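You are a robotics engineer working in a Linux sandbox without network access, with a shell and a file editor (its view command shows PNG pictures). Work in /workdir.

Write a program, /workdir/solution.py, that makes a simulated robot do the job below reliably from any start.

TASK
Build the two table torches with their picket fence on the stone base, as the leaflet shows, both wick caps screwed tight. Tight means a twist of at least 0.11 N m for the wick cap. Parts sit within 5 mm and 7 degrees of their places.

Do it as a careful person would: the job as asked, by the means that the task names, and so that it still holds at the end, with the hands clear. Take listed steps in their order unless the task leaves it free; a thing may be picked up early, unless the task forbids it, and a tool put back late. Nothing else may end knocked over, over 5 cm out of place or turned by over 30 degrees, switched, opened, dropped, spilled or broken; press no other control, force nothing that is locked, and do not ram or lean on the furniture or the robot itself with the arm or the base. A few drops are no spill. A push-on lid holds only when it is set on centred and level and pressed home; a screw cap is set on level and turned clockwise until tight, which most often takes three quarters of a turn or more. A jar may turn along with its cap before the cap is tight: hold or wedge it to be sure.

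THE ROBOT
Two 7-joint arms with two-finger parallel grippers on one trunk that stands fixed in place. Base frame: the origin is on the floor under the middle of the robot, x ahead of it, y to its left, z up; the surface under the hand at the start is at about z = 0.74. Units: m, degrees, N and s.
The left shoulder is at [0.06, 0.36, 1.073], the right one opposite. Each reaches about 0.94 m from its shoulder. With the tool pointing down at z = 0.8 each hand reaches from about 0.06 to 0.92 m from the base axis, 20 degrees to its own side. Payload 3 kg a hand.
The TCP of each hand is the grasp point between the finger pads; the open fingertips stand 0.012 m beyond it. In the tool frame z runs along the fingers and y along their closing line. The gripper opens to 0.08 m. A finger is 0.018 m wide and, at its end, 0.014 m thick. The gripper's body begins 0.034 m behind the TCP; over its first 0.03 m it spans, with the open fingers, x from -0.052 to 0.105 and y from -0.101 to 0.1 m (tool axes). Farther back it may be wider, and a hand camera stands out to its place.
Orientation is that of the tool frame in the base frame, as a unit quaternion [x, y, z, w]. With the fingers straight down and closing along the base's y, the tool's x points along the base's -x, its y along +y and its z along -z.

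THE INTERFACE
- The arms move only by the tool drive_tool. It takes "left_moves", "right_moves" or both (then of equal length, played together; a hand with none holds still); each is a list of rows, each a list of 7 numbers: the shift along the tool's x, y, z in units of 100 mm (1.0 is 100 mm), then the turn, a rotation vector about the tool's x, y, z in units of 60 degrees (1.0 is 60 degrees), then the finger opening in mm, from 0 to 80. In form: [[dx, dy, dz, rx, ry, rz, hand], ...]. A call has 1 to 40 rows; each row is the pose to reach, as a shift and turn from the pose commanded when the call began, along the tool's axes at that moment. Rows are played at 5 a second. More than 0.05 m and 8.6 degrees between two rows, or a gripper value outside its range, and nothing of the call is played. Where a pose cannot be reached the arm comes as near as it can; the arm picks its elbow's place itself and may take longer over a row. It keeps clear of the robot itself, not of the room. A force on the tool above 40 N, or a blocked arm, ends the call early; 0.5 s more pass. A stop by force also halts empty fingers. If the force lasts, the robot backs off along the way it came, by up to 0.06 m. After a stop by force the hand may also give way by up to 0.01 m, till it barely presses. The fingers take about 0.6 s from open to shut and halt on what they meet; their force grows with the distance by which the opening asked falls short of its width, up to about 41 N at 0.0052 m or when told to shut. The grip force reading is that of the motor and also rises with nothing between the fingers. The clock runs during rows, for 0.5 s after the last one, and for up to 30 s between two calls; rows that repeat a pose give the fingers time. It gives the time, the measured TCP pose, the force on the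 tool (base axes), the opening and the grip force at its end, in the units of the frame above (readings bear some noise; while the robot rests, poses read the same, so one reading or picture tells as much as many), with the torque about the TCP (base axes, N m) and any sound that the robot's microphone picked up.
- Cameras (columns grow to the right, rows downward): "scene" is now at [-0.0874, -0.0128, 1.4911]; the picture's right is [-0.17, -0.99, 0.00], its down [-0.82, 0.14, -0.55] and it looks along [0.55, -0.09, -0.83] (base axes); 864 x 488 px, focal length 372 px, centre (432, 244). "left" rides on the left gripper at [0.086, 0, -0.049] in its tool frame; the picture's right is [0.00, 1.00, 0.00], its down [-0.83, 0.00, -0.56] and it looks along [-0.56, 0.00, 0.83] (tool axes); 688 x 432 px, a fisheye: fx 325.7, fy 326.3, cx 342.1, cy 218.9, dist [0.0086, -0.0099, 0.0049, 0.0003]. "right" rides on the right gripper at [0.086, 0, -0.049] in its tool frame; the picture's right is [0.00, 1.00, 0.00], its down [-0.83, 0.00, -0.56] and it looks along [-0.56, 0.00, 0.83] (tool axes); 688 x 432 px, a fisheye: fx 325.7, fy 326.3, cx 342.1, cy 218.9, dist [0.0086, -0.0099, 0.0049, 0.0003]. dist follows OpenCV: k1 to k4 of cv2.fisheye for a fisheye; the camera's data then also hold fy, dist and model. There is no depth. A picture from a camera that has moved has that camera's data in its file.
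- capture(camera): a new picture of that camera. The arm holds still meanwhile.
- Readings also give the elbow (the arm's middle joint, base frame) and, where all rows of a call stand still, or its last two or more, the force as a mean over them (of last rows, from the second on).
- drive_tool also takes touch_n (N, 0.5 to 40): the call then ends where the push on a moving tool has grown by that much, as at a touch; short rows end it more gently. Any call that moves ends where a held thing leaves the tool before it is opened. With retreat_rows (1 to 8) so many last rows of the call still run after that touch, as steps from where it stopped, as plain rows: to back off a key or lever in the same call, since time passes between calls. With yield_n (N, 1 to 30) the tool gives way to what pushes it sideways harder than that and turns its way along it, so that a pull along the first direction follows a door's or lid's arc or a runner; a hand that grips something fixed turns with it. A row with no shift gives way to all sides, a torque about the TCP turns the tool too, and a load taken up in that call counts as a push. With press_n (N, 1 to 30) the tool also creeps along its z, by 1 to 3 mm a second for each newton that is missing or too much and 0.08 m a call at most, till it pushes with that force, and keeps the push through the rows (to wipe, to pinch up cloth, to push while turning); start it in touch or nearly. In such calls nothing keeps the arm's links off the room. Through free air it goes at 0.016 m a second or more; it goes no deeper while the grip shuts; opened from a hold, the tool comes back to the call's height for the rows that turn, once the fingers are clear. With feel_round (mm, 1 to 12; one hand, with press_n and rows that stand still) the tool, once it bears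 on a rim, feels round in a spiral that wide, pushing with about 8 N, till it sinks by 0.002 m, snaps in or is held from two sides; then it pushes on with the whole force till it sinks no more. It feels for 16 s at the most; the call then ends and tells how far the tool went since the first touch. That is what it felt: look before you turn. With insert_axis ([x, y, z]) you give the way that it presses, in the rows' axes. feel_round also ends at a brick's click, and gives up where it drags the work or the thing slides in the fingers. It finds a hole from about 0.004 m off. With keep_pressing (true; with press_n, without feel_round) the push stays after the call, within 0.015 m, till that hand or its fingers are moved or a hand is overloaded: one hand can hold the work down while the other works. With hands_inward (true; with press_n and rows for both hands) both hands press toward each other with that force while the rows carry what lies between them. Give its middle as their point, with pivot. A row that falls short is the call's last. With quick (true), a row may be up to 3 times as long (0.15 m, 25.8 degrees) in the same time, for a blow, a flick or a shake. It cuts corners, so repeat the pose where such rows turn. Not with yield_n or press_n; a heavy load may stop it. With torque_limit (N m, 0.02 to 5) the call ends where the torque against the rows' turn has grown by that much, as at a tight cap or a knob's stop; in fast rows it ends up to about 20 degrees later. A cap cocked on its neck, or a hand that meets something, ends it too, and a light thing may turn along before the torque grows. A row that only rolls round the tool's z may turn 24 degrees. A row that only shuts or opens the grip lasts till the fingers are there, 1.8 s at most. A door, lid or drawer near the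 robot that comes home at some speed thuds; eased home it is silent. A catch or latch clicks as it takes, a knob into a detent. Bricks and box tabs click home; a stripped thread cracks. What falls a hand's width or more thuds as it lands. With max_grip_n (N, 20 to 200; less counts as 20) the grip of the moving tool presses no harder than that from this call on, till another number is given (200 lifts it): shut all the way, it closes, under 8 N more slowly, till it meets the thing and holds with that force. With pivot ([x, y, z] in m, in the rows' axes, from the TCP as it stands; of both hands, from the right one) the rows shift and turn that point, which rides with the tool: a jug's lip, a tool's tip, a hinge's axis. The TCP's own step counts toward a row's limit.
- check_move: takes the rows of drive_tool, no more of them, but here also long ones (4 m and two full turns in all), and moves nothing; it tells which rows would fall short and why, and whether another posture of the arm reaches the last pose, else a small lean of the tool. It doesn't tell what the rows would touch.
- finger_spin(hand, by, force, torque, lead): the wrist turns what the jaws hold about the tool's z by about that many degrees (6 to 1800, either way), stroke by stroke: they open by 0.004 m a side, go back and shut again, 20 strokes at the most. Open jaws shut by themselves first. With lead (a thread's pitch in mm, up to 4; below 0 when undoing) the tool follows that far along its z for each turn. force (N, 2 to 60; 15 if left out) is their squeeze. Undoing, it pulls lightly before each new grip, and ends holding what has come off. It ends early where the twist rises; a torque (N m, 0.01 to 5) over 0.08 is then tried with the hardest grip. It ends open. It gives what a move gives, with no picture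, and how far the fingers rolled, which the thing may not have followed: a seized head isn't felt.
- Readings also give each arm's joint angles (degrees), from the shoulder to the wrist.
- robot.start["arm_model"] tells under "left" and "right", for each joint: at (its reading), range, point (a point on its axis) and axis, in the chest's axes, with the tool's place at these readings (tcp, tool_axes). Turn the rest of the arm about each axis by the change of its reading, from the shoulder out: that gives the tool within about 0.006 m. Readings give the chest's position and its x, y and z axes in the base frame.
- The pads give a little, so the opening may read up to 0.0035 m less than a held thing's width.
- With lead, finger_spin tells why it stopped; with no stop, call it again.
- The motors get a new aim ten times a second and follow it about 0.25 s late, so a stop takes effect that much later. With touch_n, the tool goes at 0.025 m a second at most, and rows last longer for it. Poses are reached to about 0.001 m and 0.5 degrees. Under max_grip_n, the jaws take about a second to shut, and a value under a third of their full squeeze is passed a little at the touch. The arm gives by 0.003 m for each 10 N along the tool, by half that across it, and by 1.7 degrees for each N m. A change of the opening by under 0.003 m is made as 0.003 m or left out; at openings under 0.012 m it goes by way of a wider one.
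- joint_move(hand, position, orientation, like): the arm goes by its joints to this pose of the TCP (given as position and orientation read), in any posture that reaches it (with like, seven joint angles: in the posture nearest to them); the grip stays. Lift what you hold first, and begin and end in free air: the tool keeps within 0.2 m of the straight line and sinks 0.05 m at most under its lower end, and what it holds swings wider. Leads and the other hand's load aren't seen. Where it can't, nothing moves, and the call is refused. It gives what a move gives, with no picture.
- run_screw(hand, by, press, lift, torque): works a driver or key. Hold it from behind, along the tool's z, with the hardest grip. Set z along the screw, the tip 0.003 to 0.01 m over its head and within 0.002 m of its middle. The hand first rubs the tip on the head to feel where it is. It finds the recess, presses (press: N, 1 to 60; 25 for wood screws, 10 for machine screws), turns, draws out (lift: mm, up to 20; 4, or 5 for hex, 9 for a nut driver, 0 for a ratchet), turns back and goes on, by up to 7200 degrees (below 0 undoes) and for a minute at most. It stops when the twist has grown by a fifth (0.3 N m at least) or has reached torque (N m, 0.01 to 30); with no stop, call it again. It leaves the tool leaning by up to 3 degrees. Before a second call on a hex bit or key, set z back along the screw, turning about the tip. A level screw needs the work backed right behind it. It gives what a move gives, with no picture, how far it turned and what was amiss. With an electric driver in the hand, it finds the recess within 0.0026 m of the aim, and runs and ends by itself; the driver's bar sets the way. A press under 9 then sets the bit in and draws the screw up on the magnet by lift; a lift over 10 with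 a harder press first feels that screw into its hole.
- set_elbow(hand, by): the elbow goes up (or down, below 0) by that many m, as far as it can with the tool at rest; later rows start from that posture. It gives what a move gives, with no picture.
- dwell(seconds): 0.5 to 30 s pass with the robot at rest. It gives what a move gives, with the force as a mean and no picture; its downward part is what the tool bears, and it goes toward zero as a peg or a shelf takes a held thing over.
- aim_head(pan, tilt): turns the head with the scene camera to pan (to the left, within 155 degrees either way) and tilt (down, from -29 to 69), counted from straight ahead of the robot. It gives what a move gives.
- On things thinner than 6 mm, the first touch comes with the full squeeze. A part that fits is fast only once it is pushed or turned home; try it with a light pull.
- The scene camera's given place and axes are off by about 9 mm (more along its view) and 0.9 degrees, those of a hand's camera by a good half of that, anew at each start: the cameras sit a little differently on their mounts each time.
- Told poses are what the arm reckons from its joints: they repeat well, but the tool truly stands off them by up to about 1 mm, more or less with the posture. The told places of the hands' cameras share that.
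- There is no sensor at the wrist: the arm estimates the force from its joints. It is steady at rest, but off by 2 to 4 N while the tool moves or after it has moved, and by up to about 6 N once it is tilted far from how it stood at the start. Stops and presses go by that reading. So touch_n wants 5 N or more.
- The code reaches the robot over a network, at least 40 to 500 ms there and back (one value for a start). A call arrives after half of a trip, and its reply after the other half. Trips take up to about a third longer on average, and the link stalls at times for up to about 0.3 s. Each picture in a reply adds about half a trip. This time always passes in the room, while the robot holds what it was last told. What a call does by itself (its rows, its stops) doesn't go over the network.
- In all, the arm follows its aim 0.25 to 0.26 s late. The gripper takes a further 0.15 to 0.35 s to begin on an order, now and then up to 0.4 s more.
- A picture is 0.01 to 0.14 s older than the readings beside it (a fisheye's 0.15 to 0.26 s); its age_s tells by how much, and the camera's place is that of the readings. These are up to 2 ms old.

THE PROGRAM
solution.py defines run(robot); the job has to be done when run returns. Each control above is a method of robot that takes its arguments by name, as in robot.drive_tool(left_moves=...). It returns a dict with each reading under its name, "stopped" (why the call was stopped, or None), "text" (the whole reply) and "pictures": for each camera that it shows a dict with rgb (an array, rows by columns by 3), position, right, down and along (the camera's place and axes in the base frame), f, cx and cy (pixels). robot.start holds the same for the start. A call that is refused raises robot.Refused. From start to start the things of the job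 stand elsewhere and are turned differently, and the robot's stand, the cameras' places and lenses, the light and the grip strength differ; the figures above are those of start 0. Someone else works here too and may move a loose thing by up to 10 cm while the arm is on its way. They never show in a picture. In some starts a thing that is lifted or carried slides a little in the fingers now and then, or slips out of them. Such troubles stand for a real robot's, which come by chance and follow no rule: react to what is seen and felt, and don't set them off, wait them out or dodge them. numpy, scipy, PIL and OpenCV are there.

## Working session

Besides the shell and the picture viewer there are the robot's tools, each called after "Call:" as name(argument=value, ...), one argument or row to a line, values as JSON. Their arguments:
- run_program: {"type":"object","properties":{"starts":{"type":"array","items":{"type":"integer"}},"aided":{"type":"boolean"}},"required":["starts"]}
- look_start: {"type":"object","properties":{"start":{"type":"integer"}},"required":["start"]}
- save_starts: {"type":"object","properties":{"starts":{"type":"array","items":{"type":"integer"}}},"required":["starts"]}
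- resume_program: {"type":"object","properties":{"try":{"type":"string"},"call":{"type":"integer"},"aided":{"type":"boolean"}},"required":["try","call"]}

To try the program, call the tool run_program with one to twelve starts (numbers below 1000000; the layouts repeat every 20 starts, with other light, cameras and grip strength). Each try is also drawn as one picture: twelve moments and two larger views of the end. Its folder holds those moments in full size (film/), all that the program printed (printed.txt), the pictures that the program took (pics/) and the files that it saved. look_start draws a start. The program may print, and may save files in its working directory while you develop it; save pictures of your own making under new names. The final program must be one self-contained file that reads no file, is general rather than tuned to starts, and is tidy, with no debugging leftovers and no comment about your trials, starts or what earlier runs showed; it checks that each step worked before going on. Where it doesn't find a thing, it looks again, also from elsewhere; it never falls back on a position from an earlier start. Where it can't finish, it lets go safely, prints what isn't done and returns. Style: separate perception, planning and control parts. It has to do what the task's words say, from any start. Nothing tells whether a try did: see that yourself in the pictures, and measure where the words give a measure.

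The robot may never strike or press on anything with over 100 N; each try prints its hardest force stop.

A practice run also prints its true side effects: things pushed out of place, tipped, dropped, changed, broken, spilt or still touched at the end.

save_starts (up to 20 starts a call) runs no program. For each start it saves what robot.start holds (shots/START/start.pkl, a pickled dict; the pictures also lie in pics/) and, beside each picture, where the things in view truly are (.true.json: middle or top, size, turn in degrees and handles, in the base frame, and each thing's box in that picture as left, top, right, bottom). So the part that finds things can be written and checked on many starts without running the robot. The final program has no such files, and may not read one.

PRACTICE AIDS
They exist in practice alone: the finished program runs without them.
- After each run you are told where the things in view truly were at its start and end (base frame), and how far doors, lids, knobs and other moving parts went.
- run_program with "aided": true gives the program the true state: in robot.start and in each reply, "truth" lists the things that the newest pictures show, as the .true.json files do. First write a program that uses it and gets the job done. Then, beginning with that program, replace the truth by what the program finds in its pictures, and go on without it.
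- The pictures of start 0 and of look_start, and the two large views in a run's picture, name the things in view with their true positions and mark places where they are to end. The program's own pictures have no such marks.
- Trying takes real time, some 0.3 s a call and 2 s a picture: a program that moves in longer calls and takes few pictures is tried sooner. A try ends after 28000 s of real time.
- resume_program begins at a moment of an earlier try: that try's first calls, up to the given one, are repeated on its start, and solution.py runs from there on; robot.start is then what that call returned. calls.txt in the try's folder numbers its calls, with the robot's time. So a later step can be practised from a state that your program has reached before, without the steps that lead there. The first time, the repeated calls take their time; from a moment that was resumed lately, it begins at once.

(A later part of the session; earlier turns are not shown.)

View /workdir/view/scenes0.png

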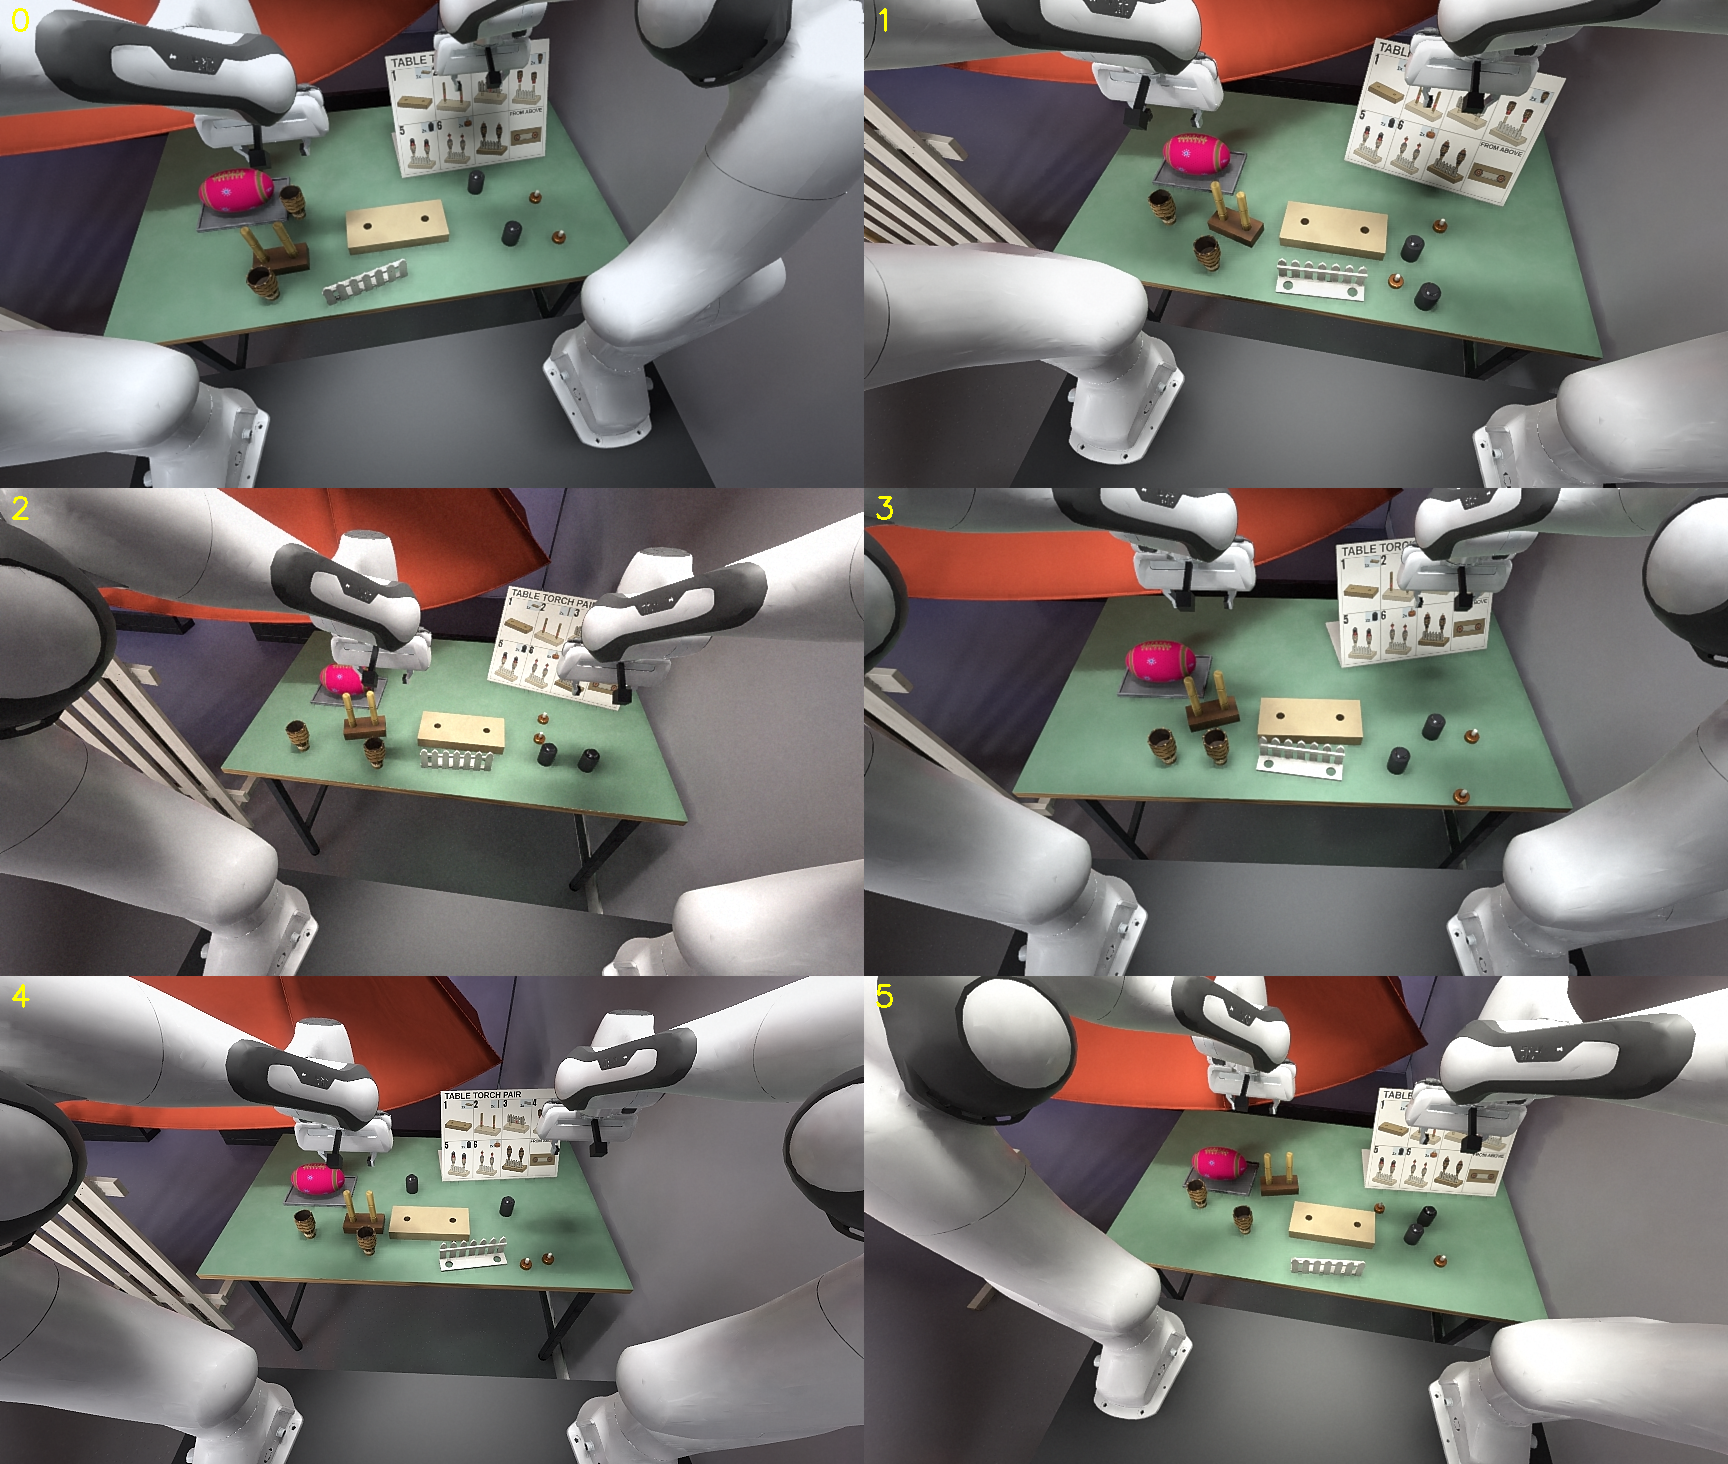

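View /workdir/view/scenes1.png

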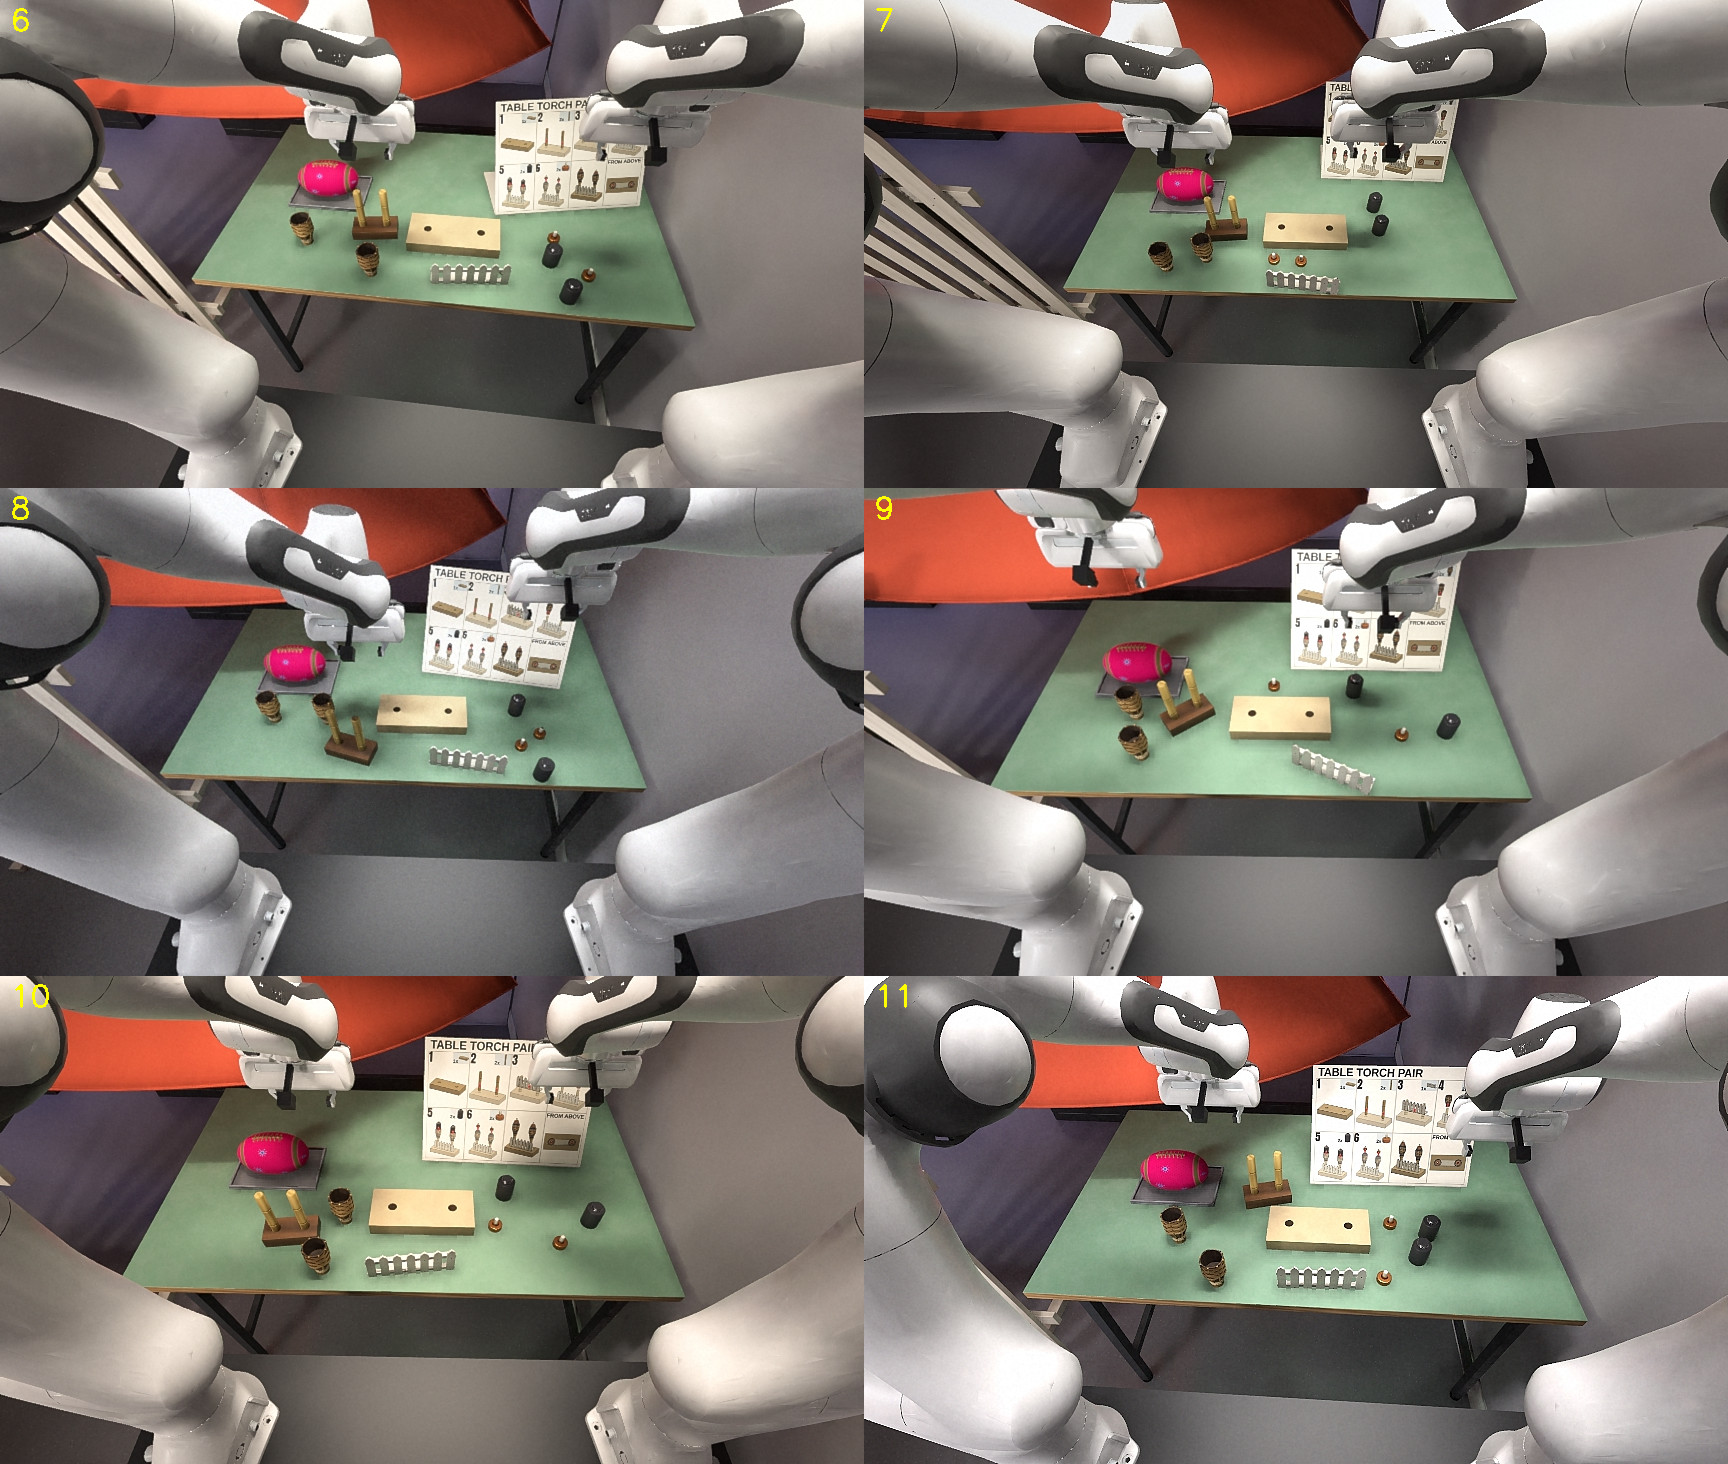

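View /workdir/view/scenes2.png

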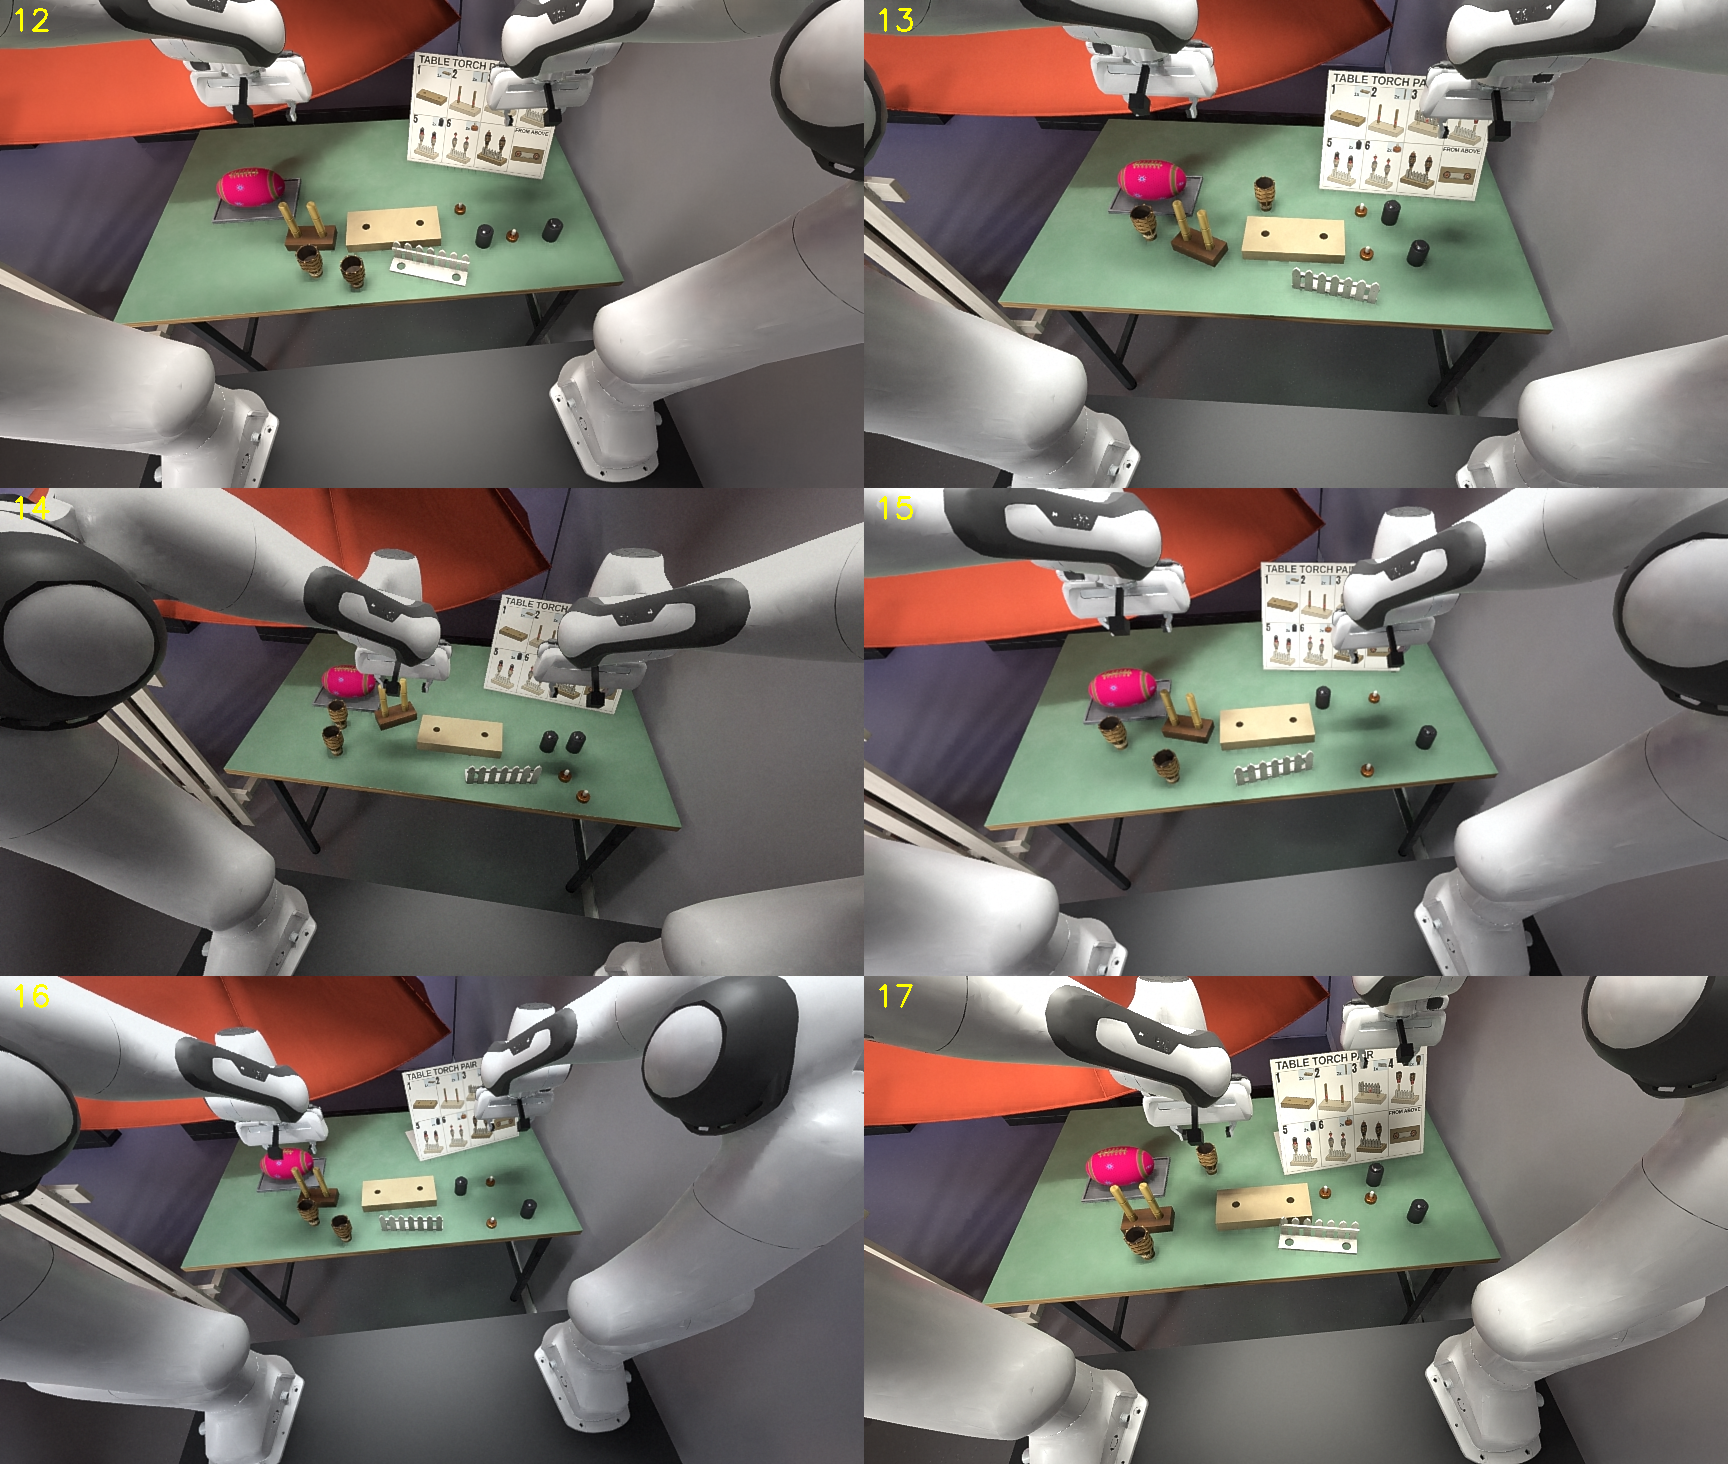

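```bash
cd /workdir; python3 -c "
import json,pickle
for i in range(20):
    th={}
    for c in ('scene','left','right'):
        for t in json.load(open(f'shots/{i}/pics/000_{c}.true.json'))['things']:
            th[(t['name'],tuple(t['centre']))]=t
    s=pickle.load(open(f'shots/{i}/start.pkl','rb'))
    print('==',i,s['left_position'],s['right_position'],s['head pan, tilt'],s['chest position'])
    print('  ','; '.join(f\"{k[0].split()[-1]} {t['centre'][0]:.2f},{t['centre'][1]:.2f} y{t['yaw']:.0f}\"+(f\" {t['size']} z{t['foot_top_z'][0]}\" if i<3 or k[0].split()[-1] in ('stone',) else '') for k,t in sorted(th.items())))
"
```

```text
== 0 [0.4516, 0.178, 1.0302] [0.6306, -0.2424, 1.007] [-9.5, 56.4] [-0.0, -0.0001, 1.0729]
   cane 0.40,0.29 y-88 [0.02, 0.02, 0.14] z0.746; cane 0.40,0.22 y-88 [0.02, 0.02, 0.14] z0.746; holder 0.40,0.26 y-88 [0.12, 0.06, 0.03] z0.74; leaflet 0.73,-0.26 y-87 [0.42, 0.193, 0.265] z0.74; ball 0.60,0.36 y-87 [0.176, 0.104, 0.104] z0.744; fence 0.32,0.07 y-76 [0.19, 0.043, 0.078] z0.74; stone 0.45,-0.02 y-90 [0.24, 0.11, 0.036] z0.74; basket 0.32,0.28 y-9 [0.053, 0.053, 0.088] z0.74; basket 0.54,0.22 y168 [0.053, 0.053, 0.088] z0.74; canister 0.38,-0.29 y103 [0.042, 0.042, 0.065] z0.74; canister 0.55,-0.24 y-41 [0.042, 0.042, 0.065] z0.74; cap 0.36,-0.41 y6 [0.032, 0.032, 0.033] z0.74; cap 0.49,-0.39 y177 [0.032, 0.032, 0.033] z0.74
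== 1 [0.4283, 0.3409, 1.054] [0.5538, -0.1539, 1.0549] [10.6, 56.7] [0.0001, 0.0002, 1.073]
   cane 0.41,0.23 y-107 [0.02, 0.02, 0.14] z0.746; cane 0.43,0.29 y-107 [0.02, 0.02, 0.14] z0.746; holder 0.42,0.26 y-107 [0.12, 0.06, 0.03] z0.74; leaflet 0.75,-0.19 y-103 [0.42, 0.193, 0.265] z0.74; ball 0.60,0.41 y-87 [0.176, 0.104, 0.104] z0.744; fence 0.30,0.04 y94 [0.19, 0.043, 0.078] z0.74; stone 0.45,0.03 y-90 [0.24, 0.11, 0.036] z0.74; basket 0.31,0.29 y-145 [0.053, 0.053, 0.088] z0.74; basket 0.42,0.43 y154 [0.053, 0.053, 0.088] z0.74; canister 0.31,-0.18 y178 [0.042, 0.042, 0.065] z0.74; canister 0.42,-0.15 y-3 [0.042, 0.042, 0.065] z0.74; cap 0.34,-0.12 y125 [0.032, 0.032, 0.033] z0.74; cap 0.51,-0.22 y-24 [0.032, 0.032, 0.033] z0.74
== 2 [0.5014, 0.2055, 1.0207] [0.5291, -0.2567, 1.006] [8.0, 47.9] [0.0, 0.0001, 1.073]
   cane 0.58,0.34 y-75 [0.02, 0.02, 0.14] z0.746; cane 0.59,0.28 y-75 [0.02, 0.02, 0.14] z0.746; holder 0.58,0.31 y-75 [0.12, 0.06, 0.03] z0.74; leaflet 0.91,-0.26 y-104 [0.42, 0.193, 0.265] z0.74; ball 0.75,0.41 y-87 [0.176, 0.104, 0.104] z0.744; fence 0.50,0.04 y-86 [0.19, 0.043, 0.078] z0.74; stone 0.60,0.03 y-90 [0.24, 0.11, 0.036] z0.74; basket 0.47,0.25 y-113 [0.053, 0.053, 0.088] z0.74; basket 0.50,0.47 y70 [0.053, 0.053, 0.088] z0.74; canister 0.53,-0.31 y-3 [0.042, 0.042, 0.065] z0.74; canister 0.54,-0.20 y-143 [0.042, 0.042, 0.065] z0.74; cap 0.61,-0.19 y-146 [0.032, 0.032, 0.033] z0.74; cap 0.70,-0.21 y167 [0.032, 0.032, 0.033] z0.74
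== 3 [0.544, 0.1885, 1.0568] [0.6156, -0.2793, 1.0159] [1.1, 54.0] [0.0001, 0.0001, 1.0731]
   cane 0.51,0.25 y-71; cane 0.53,0.18 y-71; holder 0.52,0.22 y-71; leaflet 0.83,-0.29 y-78; ball 0.65,0.36 y-87; fence 0.38,0.00 y84; stone 0.50,-0.02 y-90 [0.24, 0.11, 0.036] z0.74; basket 0.39,0.30 y-5; basket 0.40,0.18 y-142; canister 0.39,-0.21 y-81; canister 0.48,-0.31 y120; cap 0.32,-0.34 y-144; cap 0.47,-0.40 y-50
== 4 [0.5226, 0.2095, 1.051] [0.5763, -0.3129, 1.0587] [1.3, 47.4] [-0.0001, 0.0, 1.073]
   cane 0.59,0.27 y-89; cane 0.59,0.20 y-89; holder 0.59,0.23 y-89; leaflet 0.94,-0.20 y-84; ball 0.75,0.41 y-87; fence 0.47,-0.10 y100; stone 0.60,0.03 y-90 [0.24, 0.11, 0.036] z0.74; basket 0.50,0.20 y-146; basket 0.55,0.39 y-140; canister 0.67,-0.21 y-16; canister 0.77,0.10 y66; cap 0.47,-0.25 y-85; cap 0.49,-0.31 y-171
== 5 [0.5747, 0.2181, 1.0378] [0.4654, -0.2206, 1.0831] [8.6, 53.5] [0.0001, 0.0001, 1.0729]
   cane 0.57,0.19 y-76; cane 0.59,0.13 y-76; holder 0.58,0.16 y-76; leaflet 0.74,-0.31 y-85; ball 0.60,0.36 y-87; fence 0.32,-0.02 y-83; stone 0.45,-0.02 y-90 [0.24, 0.11, 0.036] z0.74; basket 0.40,0.23 y-69; basket 0.47,0.39 y37; canister 0.45,-0.25 y-29; canister 0.52,-0.29 y-91; cap 0.39,-0.33 y-141; cap 0.55,-0.16 y35
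== 6 [0.5317, 0.2126, 1.0589] [0.5478, -0.29, 1.0758] [5.9, 48.9] [-0.0001, -0.0, 1.0729]
   cane 0.60,0.28 y-82; cane 0.61,0.21 y-82; holder 0.61,0.24 y-82; leaflet 0.84,-0.27 y-79; ball 0.75,0.41 y-87; fence 0.48,-0.02 y-84; stone 0.60,0.03 y-90 [0.24, 0.11, 0.036] z0.74; basket 0.47,0.23 y69; basket 0.55,0.42 y-70; canister 0.44,-0.25 y-42; canister 0.55,-0.22 y161; cap 0.51,-0.31 y49; cap 0.63,-0.23 y158
== 7 [0.4935, 0.2427, 1.0604] [0.4994, -0.1585, 1.0802] [0.8, 51.6] [-0.0001, -0.0001, 1.0729]
   cane 0.55,0.24 y-84; cane 0.55,0.18 y-84; holder 0.55,0.21 y-84; ball 0.70,0.36 y-87; fence 0.38,-0.01 y-96; stone 0.55,-0.02 y-90 [0.24, 0.11, 0.036] z0.74; basket 0.42,0.36 y91; basket 0.46,0.26 y-139; canister 0.57,-0.24 y-3; canister 0.67,-0.24 y-78; cap 0.45,-0.01 y69; cap 0.45,0.07 y-47
== 8 [0.5331, 0.1668, 0.9897] [0.5695, -0.2382, 1.0704] [1.7, 51.7] [0.0001, -0.0001, 1.0729]
   cane 0.42,0.18 y-106; cane 0.44,0.24 y-106; holder 0.43,0.21 y-106; leaflet 0.80,-0.18 y-98; ball 0.70,0.41 y-87; fence 0.41,-0.09 y-97; stone 0.55,0.03 y-90 [0.24, 0.11, 0.036] z0.74; basket 0.53,0.29 y57; basket 0.53,0.43 y36; canister 0.38,-0.27 y-90; canister 0.58,-0.23 y48; cap 0.46,-0.23 y180; cap 0.50,-0.29 y65
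== 9 [0.5809, 0.3423, 1.0758] [0.5269, -0.154, 1.028] [0.6, 53.8] [-0.0, 0.0, 1.0729]
   cane 0.49,0.29 y-52; cane 0.53,0.24 y-52; holder 0.51,0.26 y-52; leaflet 0.78,-0.20 y-90; ball 0.65,0.41 y-87; fence 0.36,-0.09 y-115; stone 0.50,0.03 y-90 [0.24, 0.11, 0.036] z0.74; basket 0.40,0.35 y173; basket 0.52,0.39 y-42; canister 0.47,-0.37 y-8; canister 0.60,-0.16 y38; cap 0.46,-0.26 y-57; cap 0.62,0.05 y-124
== 10 [0.5844, 0.2618, 1.0052] [0.6117, -0.2759, 1.0043] [1.5, 53.2] [-0.0001, -0.0, 1.073]
   cane 0.44,0.36 y-83; cane 0.44,0.29 y-83; holder 0.44,0.33 y-83; leaflet 0.78,-0.18 y-92; ball 0.65,0.41 y-87; fence 0.36,0.05 y-83; stone 0.50,0.03 y-90 [0.24, 0.11, 0.036] z0.74; basket 0.35,0.24 y-12; basket 0.49,0.21 y98; canister 0.49,-0.37 y122; canister 0.57,-0.17 y-79; cap 0.43,-0.29 y-84; cap 0.47,-0.14 y149
== 11 [0.6502, 0.2134, 1.0007] [0.5754, -0.3534, 0.9913] [3.4, 49.0] [-0.0, -0.0, 1.073]
   cane 0.66,0.15 y-75; cane 0.67,0.09 y-75; holder 0.67,0.12 y-75; leaflet 0.82,-0.20 y-89; ball 0.70,0.36 y-87; fence 0.42,-0.03 y-88; stone 0.55,-0.02 y-90 [0.24, 0.11, 0.036] z0.74; basket 0.40,0.20 y-95; basket 0.52,0.31 y50; canister 0.49,-0.25 y-94; canister 0.56,-0.28 y-138; cap 0.43,-0.17 y64; cap 0.59,-0.20 y-179
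== 12 [0.5774, 0.2602, 1.0598] [0.5508, -0.2857, 1.039] [-5.4, 54.5] [0.0001, 0.0001, 1.073]
   cane 0.49,0.21 y-94; cane 0.49,0.28 y-94; holder 0.49,0.24 y-94; leaflet 0.81,-0.25 y-107; ball 0.65,0.41 y-87; fence 0.37,-0.05 y71; stone 0.50,0.03 y-90 [0.24, 0.11, 0.036] z0.74; basket 0.35,0.12 y68; basket 0.39,0.23 y129; canister 0.45,-0.20 y27; canister 0.45,-0.38 y162; cap 0.46,-0.28 y-42; cap 0.56,-0.16 y10
== 13 [0.5637, 0.2679, 1.0936] [0.548, -0.2828, 1.0802] [2.8, 49.6] [-0.0001, 0.0, 1.073]
   cane 0.51,0.23 y-113; cane 0.53,0.28 y-113; holder 0.52,0.26 y-113; leaflet 0.83,-0.24 y-93; ball 0.70,0.41 y-87; fence 0.43,-0.07 y-100; stone 0.55,0.03 y-90 [0.24, 0.11, 0.036] z0.74; basket 0.55,0.39 y180; basket 0.67,0.11 y-31; canister 0.52,-0.26 y4; canister 0.64,-0.21 y82; cap 0.52,-0.14 y-2; cap 0.67,-0.14 y154
== 14 [0.5158, 0.1625, 1.0051] [0.5157, -0.2096, 1.0275] [7.8, 48.7] [-0.0, 0.0, 1.073]
   cane 0.64,0.26 y-58; cane 0.68,0.21 y-58; holder 0.66,0.24 y-58; leaflet 0.90,-0.25 y-99; ball 0.75,0.41 y-87; fence 0.48,-0.09 y-82; stone 0.60,0.03 y-90 [0.24, 0.11, 0.036] z0.74; basket 0.50,0.37 y18; basket 0.60,0.40 y157; canister 0.61,-0.22 y52; canister 0.61,-0.30 y-16; cap 0.45,-0.30 y68; cap 0.51,-0.26 y-66
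== 15 [0.546, 0.2028, 1.0876] [0.5146, -0.2632, 1.0015] [-6.4, 51.5] [0.0, 0.0, 1.0731]
   cane 0.56,0.15 y-108; cane 0.58,0.22 y-108; holder 0.57,0.19 y-108; leaflet 0.86,-0.25 y-97; ball 0.70,0.36 y-87; fence 0.42,-0.03 y-82; stone 0.55,-0.02 y-90 [0.24, 0.11, 0.036] z0.74; basket 0.43,0.22 y129; basket 0.54,0.36 y-30; canister 0.46,-0.42 y13; canister 0.63,-0.18 y-17; cap 0.39,-0.26 y32; cap 0.63,-0.34 y-133
== 16 [0.5724, 0.2852, 0.9895] [0.6031, -0.296, 0.9953] [-6.2, 52.0] [0.0001, 0.0002, 1.073]
   cane 0.61,0.27 y-96; cane 0.62,0.33 y-96; holder 0.61,0.30 y-96; leaflet 0.91,-0.23 y-76; ball 0.75,0.41 y-87; fence 0.48,-0.01 y-96; stone 0.60,0.03 y-90 [0.24, 0.11, 0.036] z0.74; basket 0.45,0.20 y-171; basket 0.52,0.30 y71; canister 0.48,-0.37 y-39; canister 0.60,-0.18 y-14; cap 0.45,-0.25 y-137; cap 0.63,-0.29 y-146
== 17 [0.5156, 0.1285, 0.9977] [0.6231, -0.2616, 1.069] [-5.6, 53.6] [-0.0001, 0.0, 1.0728]
   cane 0.48,0.36 y-89; cane 0.49,0.29 y-89; holder 0.49,0.33 y-89; leaflet 0.74,-0.23 y-84; ball 0.65,0.41 y-87; fence 0.38,-0.10 y79; stone 0.50,0.03 y-90 [0.24, 0.11, 0.036] z0.74; basket 0.39,0.32 y150; basket 0.66,0.17 y-58; canister 0.44,-0.36 y116; canister 0.57,-0.28 y-95; cap 0.51,-0.26 y24; cap 0.54,-0.14 y-28
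== 18 [0.5311, 0.1867, 1.0801] [0.6179, -0.2505, 1.0342] [5.5, 43.2] [0.0001, 0.0002, 1.0731]
   cane 0.76,0.27 y-76; cane 0.78,0.20 y-76; holder 0.77,0.24 y-76; fence 0.64,-0.01 y-99; stone 0.75,-0.02 y-90 [0.24, 0.11, 0.036] z0.74; basket 0.62,0.20 y130; basket 0.63,0.30 y2; canister 0.60,-0.26 y-98; canister 0.73,-0.27 y24; cap 0.64,-0.18 y178; cap 0.72,-0.20 y39
== 19 [0.5933, 0.237, 1.0458] [0.512, -0.2147, 1.0415] [5.2, 48.5] [-0.0002, -0.0, 1.073]
   cane 0.62,0.22 y-91; cane 0.62,0.29 y-91; holder 0.62,0.25 y-91; leaflet 0.91,-0.20 y-75; ball 0.75,0.41 y-88; fence 0.45,0.08 y-94; stone 0.60,0.03 y-90 [0.24, 0.11, 0.036] z0.74; basket 0.51,0.29 y-12; basket 0.61,0.43 y43; canister 0.52,-0.16 y164; canister 0.69,-0.18 y-136; cap 0.55,-0.29 y36; cap 0.57,-0.40 y-153
```

Call:
look_start(
  start=18,
)

```text
clock: 0.0
left_position: [0.5311, 0.1867, 1.0801]
left_orientation: [0.001, 1.0, 0.0, 0.0]
left_wrist_force: [0.0, 0.0, 0.0]
left_wrist_torque: [0.0, 0.0, 0.0]
left_width: 0.08
left_gripper_force: 0.0
left_joint angles: [15.1, -8.2, 4.9, 126.6, 0.8, 61.5, 19.5]
left_elbow: [0.0932, 0.3441, 1.3971]
right_position: [0.6179, -0.2505, 1.0342]
right_orientation: [0.0, 1.0, 0.0, 0.0]
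right_wrist_force: [0.0, 0.0, 0.0]
right_wrist_torque: [0.0, 0.0, 0.0]
right_width: 0.08
right_gripper_force: 0.1
right_joint angles: [6.4, 5.6, 4.8, 117.1, -0.6, 57.3, 11.5]
right_elbow: [0.1711, -0.3412, 1.3791]
chest position: [0.0001, 0.0002, 1.0731]
chest axes: [[1.0, -0.0002, 0.0], [0.0002, 1.0, 0.0], [0.0, 0.0, 1.0]]
head pan, tilt: [5.5, 43.2]
pictures: runs/002_start18/pics/000_scene.png, runs/002_start18/pics/000_right.png, runs/002_start18/pics/000_left.png
```

View /workdir/runs/002_start18/pics/000_scene.png

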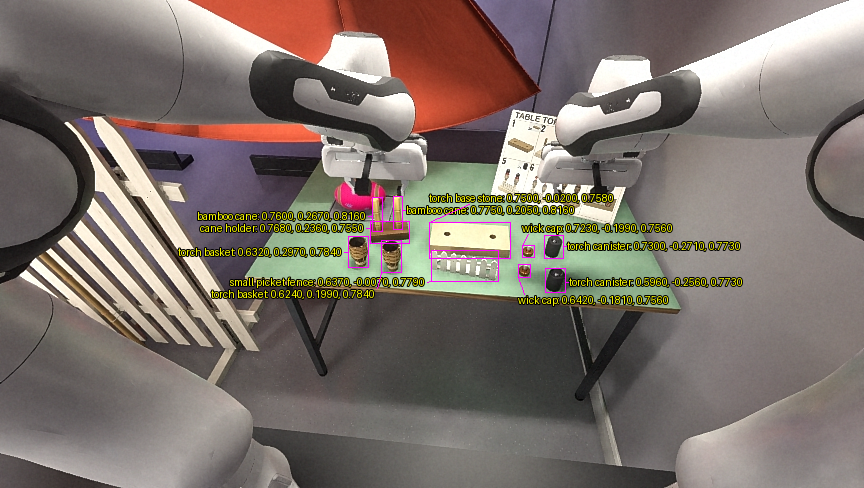

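View /workdir/runs/002_start18/pics/000_left.png

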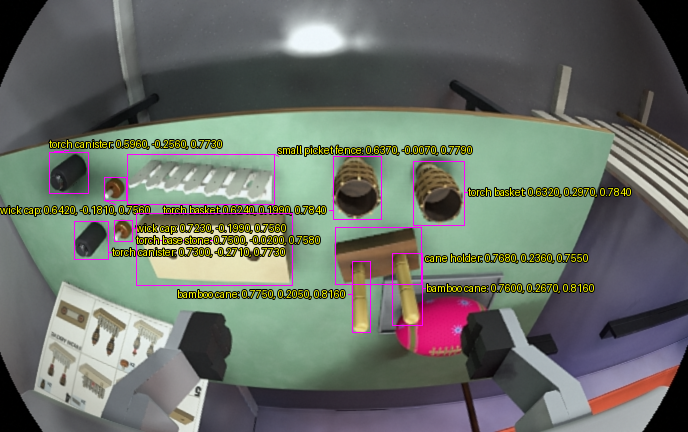

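```bash
mkdir -p /workdir/dev; cd /workdir; cat > dev/base.py <<'EOF'
import numpy as np, cv2, pickle, time
from scipy.spatial.transform import Rotation as Rot, Slerp
np.set_printoptions(precision=4, suppress=True, linewidth=200)
DOWN = np.diag([-1., 1., -1.])
def Rz(d): return Rot.from_euler('z', d, degrees=True).as_matrix()
def Ry(d): return Rot.from_euler('y', d, degrees=True).as_matrix()
def Rx(d): return Rot.from_euler('x', d, degrees=True).as_matrix()
CAM_P = np.array([0.086, 0, -0.049]); CAM_A = np.array([-0.5613, 0, 0.8276])
class Bot:
    def __init__(s, robot):
        s.r = robot; s.last = robot.start; s.open = {h: robot.start[h+'_width']*1000 for h in ('left','right')}
        s.truth = robot.start.get('truth'); s.log=[]
    def pose(s, h):
        return np.array(s.last[h+'_position']), Rot.from_quat(s.last[h+'_orientation']).as_matrix()
    def note(s, r, tag=''):
        s.last = r
        if r.get('truth'): s.truth = r['truth']
        return r
    def show(s,h,tag=''):
        r=s.last
        print(f"[{r['clock']:.1f}] {tag} {h} p={r[h+'_position']} q={r[h+'_orientation']} F={r[h+'_wrist_force']} T={r[h+'_wrist_torque']} w={r[h+'_width']} g={r[h+'_gripper_force']} j={r[h+'_joint angles']} stop={r['stopped']}")
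        extra=[l for l in r['text'].split('\n') if not l.startswith(('left_','right_','chest','head','clock','pictures'))]
        if extra: print('     ',extra)
    def rows(s, h, p, R, opening=None, step=0.04, turn=8.0):
        p0, R0 = s.pose(h)
        d = R0.T @ (np.array(p) - p0); rv = Rot.from_matrix(R0.T @ R).as_rotvec(degrees=True)
        n = max(1, int(np.ceil(max(np.linalg.norm(d)/step, np.linalg.norm(rv)/turn))))
        if opening is not None: s.open[h] = opening
        return [[*(d*k/n*10), *(rv*k/n/60), s.open[h]] for k in range(1, n+1)]
    def move(s, h, p=None, R=None, opening=None, step=0.04, turn=8.0, hold=0, tag='', **kw):
        p0, R0 = s.pose(h)
        rows = s.rows(h, p0 if p is None else p, R0 if R is None else R, opening, step, turn)
        rows += [rows[-1]]*hold
        r = s.note(s.r.drive_tool(**{h+'_moves': [[float(x) for x in w] for w in rows]}, **kw)); s.show(h,tag); return r
    def grip(s,h,opening,n=1,**kw):
        s.open[h]=opening
        r = s.note(s.r.drive_tool(**{h+'_moves': [[0,0,0,0,0,0,opening]]*n}, **kw)); s.show(h,'grip'); return r
    def snap(s, cam):
        r = s.note(s.r.capture(camera=cam)); return r['pictures'][cam]
    def things(s, name):
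        t = s.truth['things'] if isinstance(s.truth, dict) else s.truth
        return [x for x in t if name in x['name']]
def view(target, dist, R):
    return np.array(target) - R @ (CAM_P + CAM_A*dist)
EOF
cat dev/base.py > solution.py; cat >> solution.py <<'EOF'
def run(robot):
    b = Bot(robot)
    print(robot.start.keys()); print(robot.start['truth'])
    r=b.move('right',[0.5,-0.26,1.05]); print(r.keys(), r['pictures'].keys()); print(r['text'])
    R = Ry(-36) @ DOWN
    for y in (-0.17,-0.26,-0.35):
        for z,x in ((0.93,0.70),(0.83,0.665)):
            b.move('right', view([x,y,z],0.165 if z>0.9 else 0.2,R), R, hold=2); b.snap('right')
    b.move('right',[0.45,-0.3,1.0],DOWN)
    # canister, cap
    for tgt in ([0.376,-0.29,0.79],[0.359,-0.41,0.755]):
        for R,d in ((Ry(15)@DOWN,0.15),(DOWN,0.14),(Ry(-25)@DOWN,0.16)):
            b.move('right', view(tgt,d,R), R, hold=2); b.snap('right')
        b.move('right',[0.4,-0.35,0.95],DOWN)
    b.move('right',[0.4,-0.35,1.05],DOWN)
    for tgt,d in (([0.316,0.067,0.78],0.18),([0.45,-0.02,0.776],0.2),([0.541,0.221,0.8],0.15),([0.4,0.256,0.84],0.2)):
        for R in (Ry(34)@DOWN,DOWN,Rz(-70)@DOWN):
            p=view(tgt,d,R); p[2]=max(p[2],0.93 if tgt[1]>0.1 else 0.87)
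            b.move('left', p+[0,0,0.08], R);b.move('left', p, R, hold=2); b.snap('left'); b.move('left', p+[0,0,0.08], R)
EOF
```

```text
(no output)
```

Call:
run_program(
  starts=[0],
  aided=true,
)

```text
start 0: the program crashed; ended at 4 s after 3 calls; force stops 0; side effects: none; picture: runs/003_start0/film.png
truly, at the start (base frame, m): small picket fence middle [0.316, 0.067, 0.779], turned -76.0 degrees; bamboo cane middle [0.398, 0.288, 0.816], turned -88.0 degrees; torch basket middle [0.321, 0.275, 0.784], turned -9.0 degrees; torch canister middle [0.552, -0.244, 0.773], turned -41.0 degrees; bamboo cane middle [0.401, 0.224, 0.816], turned -88.0 degrees; torch basket middle [0.541, 0.221, 0.784], turned 168.0 degrees; torch canister middle [0.376, -0.29, 0.773], turned 103.0 degrees; wick cap middle [0.359, -0.41, 0.756], turned 6.0 degrees; wick cap middle [0.492, -0.394, 0.756], turned 177.0 degrees; leaflet middle [0.729, -0.26, 0.873], turned -87.0 degrees; cane holder middle [0.399, 0.256, 0.755], turned -88.0 degrees; pink rugby ball middle [0.6, 0.36, 0.796], turned -87.0 degrees; torch base stone middle [0.45, -0.02, 0.758], turned -90.0 degrees
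truly, at the end (base frame, m): small picket fence middle [0.316, 0.067, 0.779], turned -76.0 degrees; bamboo cane middle [0.398, 0.288, 0.816], turned -88.0 degrees; torch basket middle [0.321, 0.275, 0.784], turned -9.0 degrees; torch canister middle [0.552, -0.244, 0.773], turned -41.0 degrees; bamboo cane middle [0.401, 0.224, 0.816], turned -88.0 degrees; torch basket middle [0.541, 0.221, 0.784], turned 168.0 degrees; torch canister middle [0.376, -0.29, 0.773], turned 103.0 degrees; wick cap middle [0.359, -0.41, 0.756], turned 6.0 degrees; wick cap middle [0.492, -0.394, 0.756], turned 177.0 degrees; leaflet middle [0.729, -0.26, 0.873], turned -87.0 degrees; cane holder middle [0.399, 0.256, 0.755], turned -88.0 degrees; pink rugby ball middle [0.6, 0.36, 0.796], turned -87.0 degrees; torch base stone middle [0.45, -0.02, 0.758], turned -90.0 degrees
0.001, 0.002] F=[0.0, 0.1, -1.4] T=[-0.02, -0.07, -0.19] w=0.08 g=0.1 j=[7.4, -15.2, 5.2, 138.7, 1.7, 56.3, 11.6] stop=None
      ["right joints allow a turn about the tool's z of: [110.0, -230.0]"]
dict_keys(['stopped', 'text', 'clock', 'left_position', 'left_orientation', 'left_wrist_force', 'left_wrist_torque', 'left_width', 'left_gripper_force', 'left_joint angles', 'left_elbow', 'right_position', 'right_orientation', 'right_wrist_force', 'right_wrist_torque', 'right_width', 'right_gripper_force', 'right_joint angles', 'right_elbow', "right joints allow a turn about the tool's z of", 'chest position', 'chest axes', 'head pan, tilt', 'truth', 'pictures']) dict_keys([])
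clock: 1.4
left_position: [0.4519, 0.178, 1.03]
left_orientation: [0.0, 1.0, 0.0, -0.001]
left_wrist_force: [-0.4, 0.9, -0.6]
left_wrist_torque: [0.04, -0.24, 0.07]
left_width: 0.08
left_gripper_force: 0.0
left_joint angles: [16.3, -17.2, 8.5, 143.5, 3.1, 53.7, 22.5]
left_elbow: [0.0421, 0.3529, 1.3991]
right_position: [0.5003, -0.2596, 1.0492]
right_orientation: [0.0, 1.0, 0.001, 0.002]
right_wrist_force: [0.0, 0.1, -1.4]
right_wrist_torque: [-0.02, -0.07, -0.19]
right_width: 0.08
right_gripper_force: 0.1
right_joint angles: [7.4, -15.2, 5.2, 138.7, 1.7, 56.3, 11.6]
right_elbow: [0.055, -0.353, 1.3989]
right joints allow a turn about the tool's z of: [110.0, -230.0]
chest position: [0.0003, -0.0001, 1.0729]
chest axes: [[1.0, -0.0001, -0.0003], [0.0001, 1.0, 0.0], [0.0003, 0.0, 1.0]]
head pan, tilt: [-9.5, 56.4]
[3.5]  right p=[0.6428, -0.1702, 0.9968] q=[-0.001, 0.952, 0.0, 0.306] F=[2.5, 0.3, -0.3] T=[-0.36, 0.18, -0.22] w=0.08 g=0.0 j=[7.6, 8.3, 6.9, 129.9, -53.6, 11.4, 64.1] stop=None
      ["right joints allow a turn about the tool's z of: [60.0, -280.0]"]
Traceback (most recent call last):
  File "solution.py", line 52, in run
    b.move('right', view([x,y,z],0.165 if z>0.9 else 0.2,R), R, hold=2); b.snap('right')
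    ~~~~~~^^^^^^^^^^^^^^^^^^^^^^^^^^^^^^^^^^^^^^^^^^^^^^^^^^^^^^^^^^^^^
  File "solution.py", line 31, in move
    p0, R0 = s.pose(h)
             ~~~~~~^^^
  File "solution.py", line 14, in pose
    return np.array(s.last[h+'_position']), Rot.from_quat(s.last[h+'_orientation']).as_matrix()
                    ~~~~~~^^^^^^^^^^^^^^^
KeyError: 'right_position'
```

```bash
cd /workdir; sed -i "s/r = s.note(s.r.capture(camera=cam)); return r\['pictures'\]\[cam\]/r = s.r.capture(camera=cam); s.truth = r.get('truth') or s.truth; return r['pictures'][cam]/" dev/base.py solution.py
python3 - <<'EOF'
import re
for f in ('dev/base.py','solution.py'):
    t=open(f).read()
    t=t.replace("class Bot:","_LOG=open('log.txt','w')\ndef log(*a): print(*a,file=_LOG,flush=True)\nclass Bot:").replace('        print(f"[{r','        log(f"[{r').replace("if extra: print(","if extra: log(").replace("'clock','pictures')","'clock','pictures','left j','right j')")
    t=t.replace("print(robot.start.keys()); print(robot.start['truth'])","log(robot.start['truth'])").replace("; print(r.keys(), r['pictures'].keys()); print(r['text'])","")
    open(f,'w').write(t)
EOF
ls runs/003_start0
```

```text
calls.txt
film
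film.png
pics
printed.txt
solution.py
```

Call:
run_program(
  starts=[0],
  aided=true,
)

```text
start 0: the program ran to its end; ended at 92 s after 77 calls; force stops 4, the hardest at 44 N; side effects: none; picture: runs/004_start0/film.png
truly, at the start (base frame, m): small picket fence middle [0.316, 0.067, 0.779], turned -76.0 degrees; bamboo cane middle [0.398, 0.288, 0.816], turned -88.0 degrees; torch basket middle [0.321, 0.275, 0.784], turned -9.0 degrees; torch canister middle [0.552, -0.244, 0.773], turned -41.0 degrees; bamboo cane middle [0.401, 0.224, 0.816], turned -88.0 degrees; torch basket middle [0.541, 0.221, 0.784], turned 168.0 degrees; torch canister middle [0.376, -0.29, 0.773], turned 103.0 degrees; wick cap middle [0.359, -0.41, 0.756], turned 6.0 degrees; wick cap middle [0.492, -0.394, 0.756], turned 177.0 degrees; leaflet middle [0.729, -0.26, 0.873], turned -87.0 degrees; cane holder middle [0.399, 0.256, 0.755], turned -88.0 degrees; pink rugby ball middle [0.6, 0.36, 0.796], turned -87.0 degrees; torch base stone middle [0.45, -0.02, 0.758], turned -90.0 degrees
truly, at the end (base frame, m): small picket fence middle [0.316, 0.067, 0.779], turned -76.0 degrees; bamboo cane middle [0.398, 0.288, 0.816], turned -88.0 degrees; torch basket middle [0.321, 0.275, 0.784], turned -9.0 degrees; torch canister middle [0.552, -0.244, 0.773], turned -41.0 degrees; bamboo cane middle [0.401, 0.224, 0.816], turned -88.0 degrees; torch basket middle [0.541, 0.221, 0.784], turned 168.0 degrees; torch canister middle [0.376, -0.29, 0.773], turned 103.0 degrees; wick cap middle [0.359, -0.41, 0.756], turned 6.0 degrees; wick cap middle [0.492, -0.394, 0.756], turned 177.0 degrees; cane holder middle [0.399, 0.256, 0.755], turned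 -88.0 degrees; pink rugby ball middle [0.6, 0.36, 0.796], turned -87.0 degrees; torch base stone middle [0.45, -0.02, 0.758], turned -90.0 degrees; leaflet middle [0.729, -0.26, 0.873], turned -87.0 degrees
```

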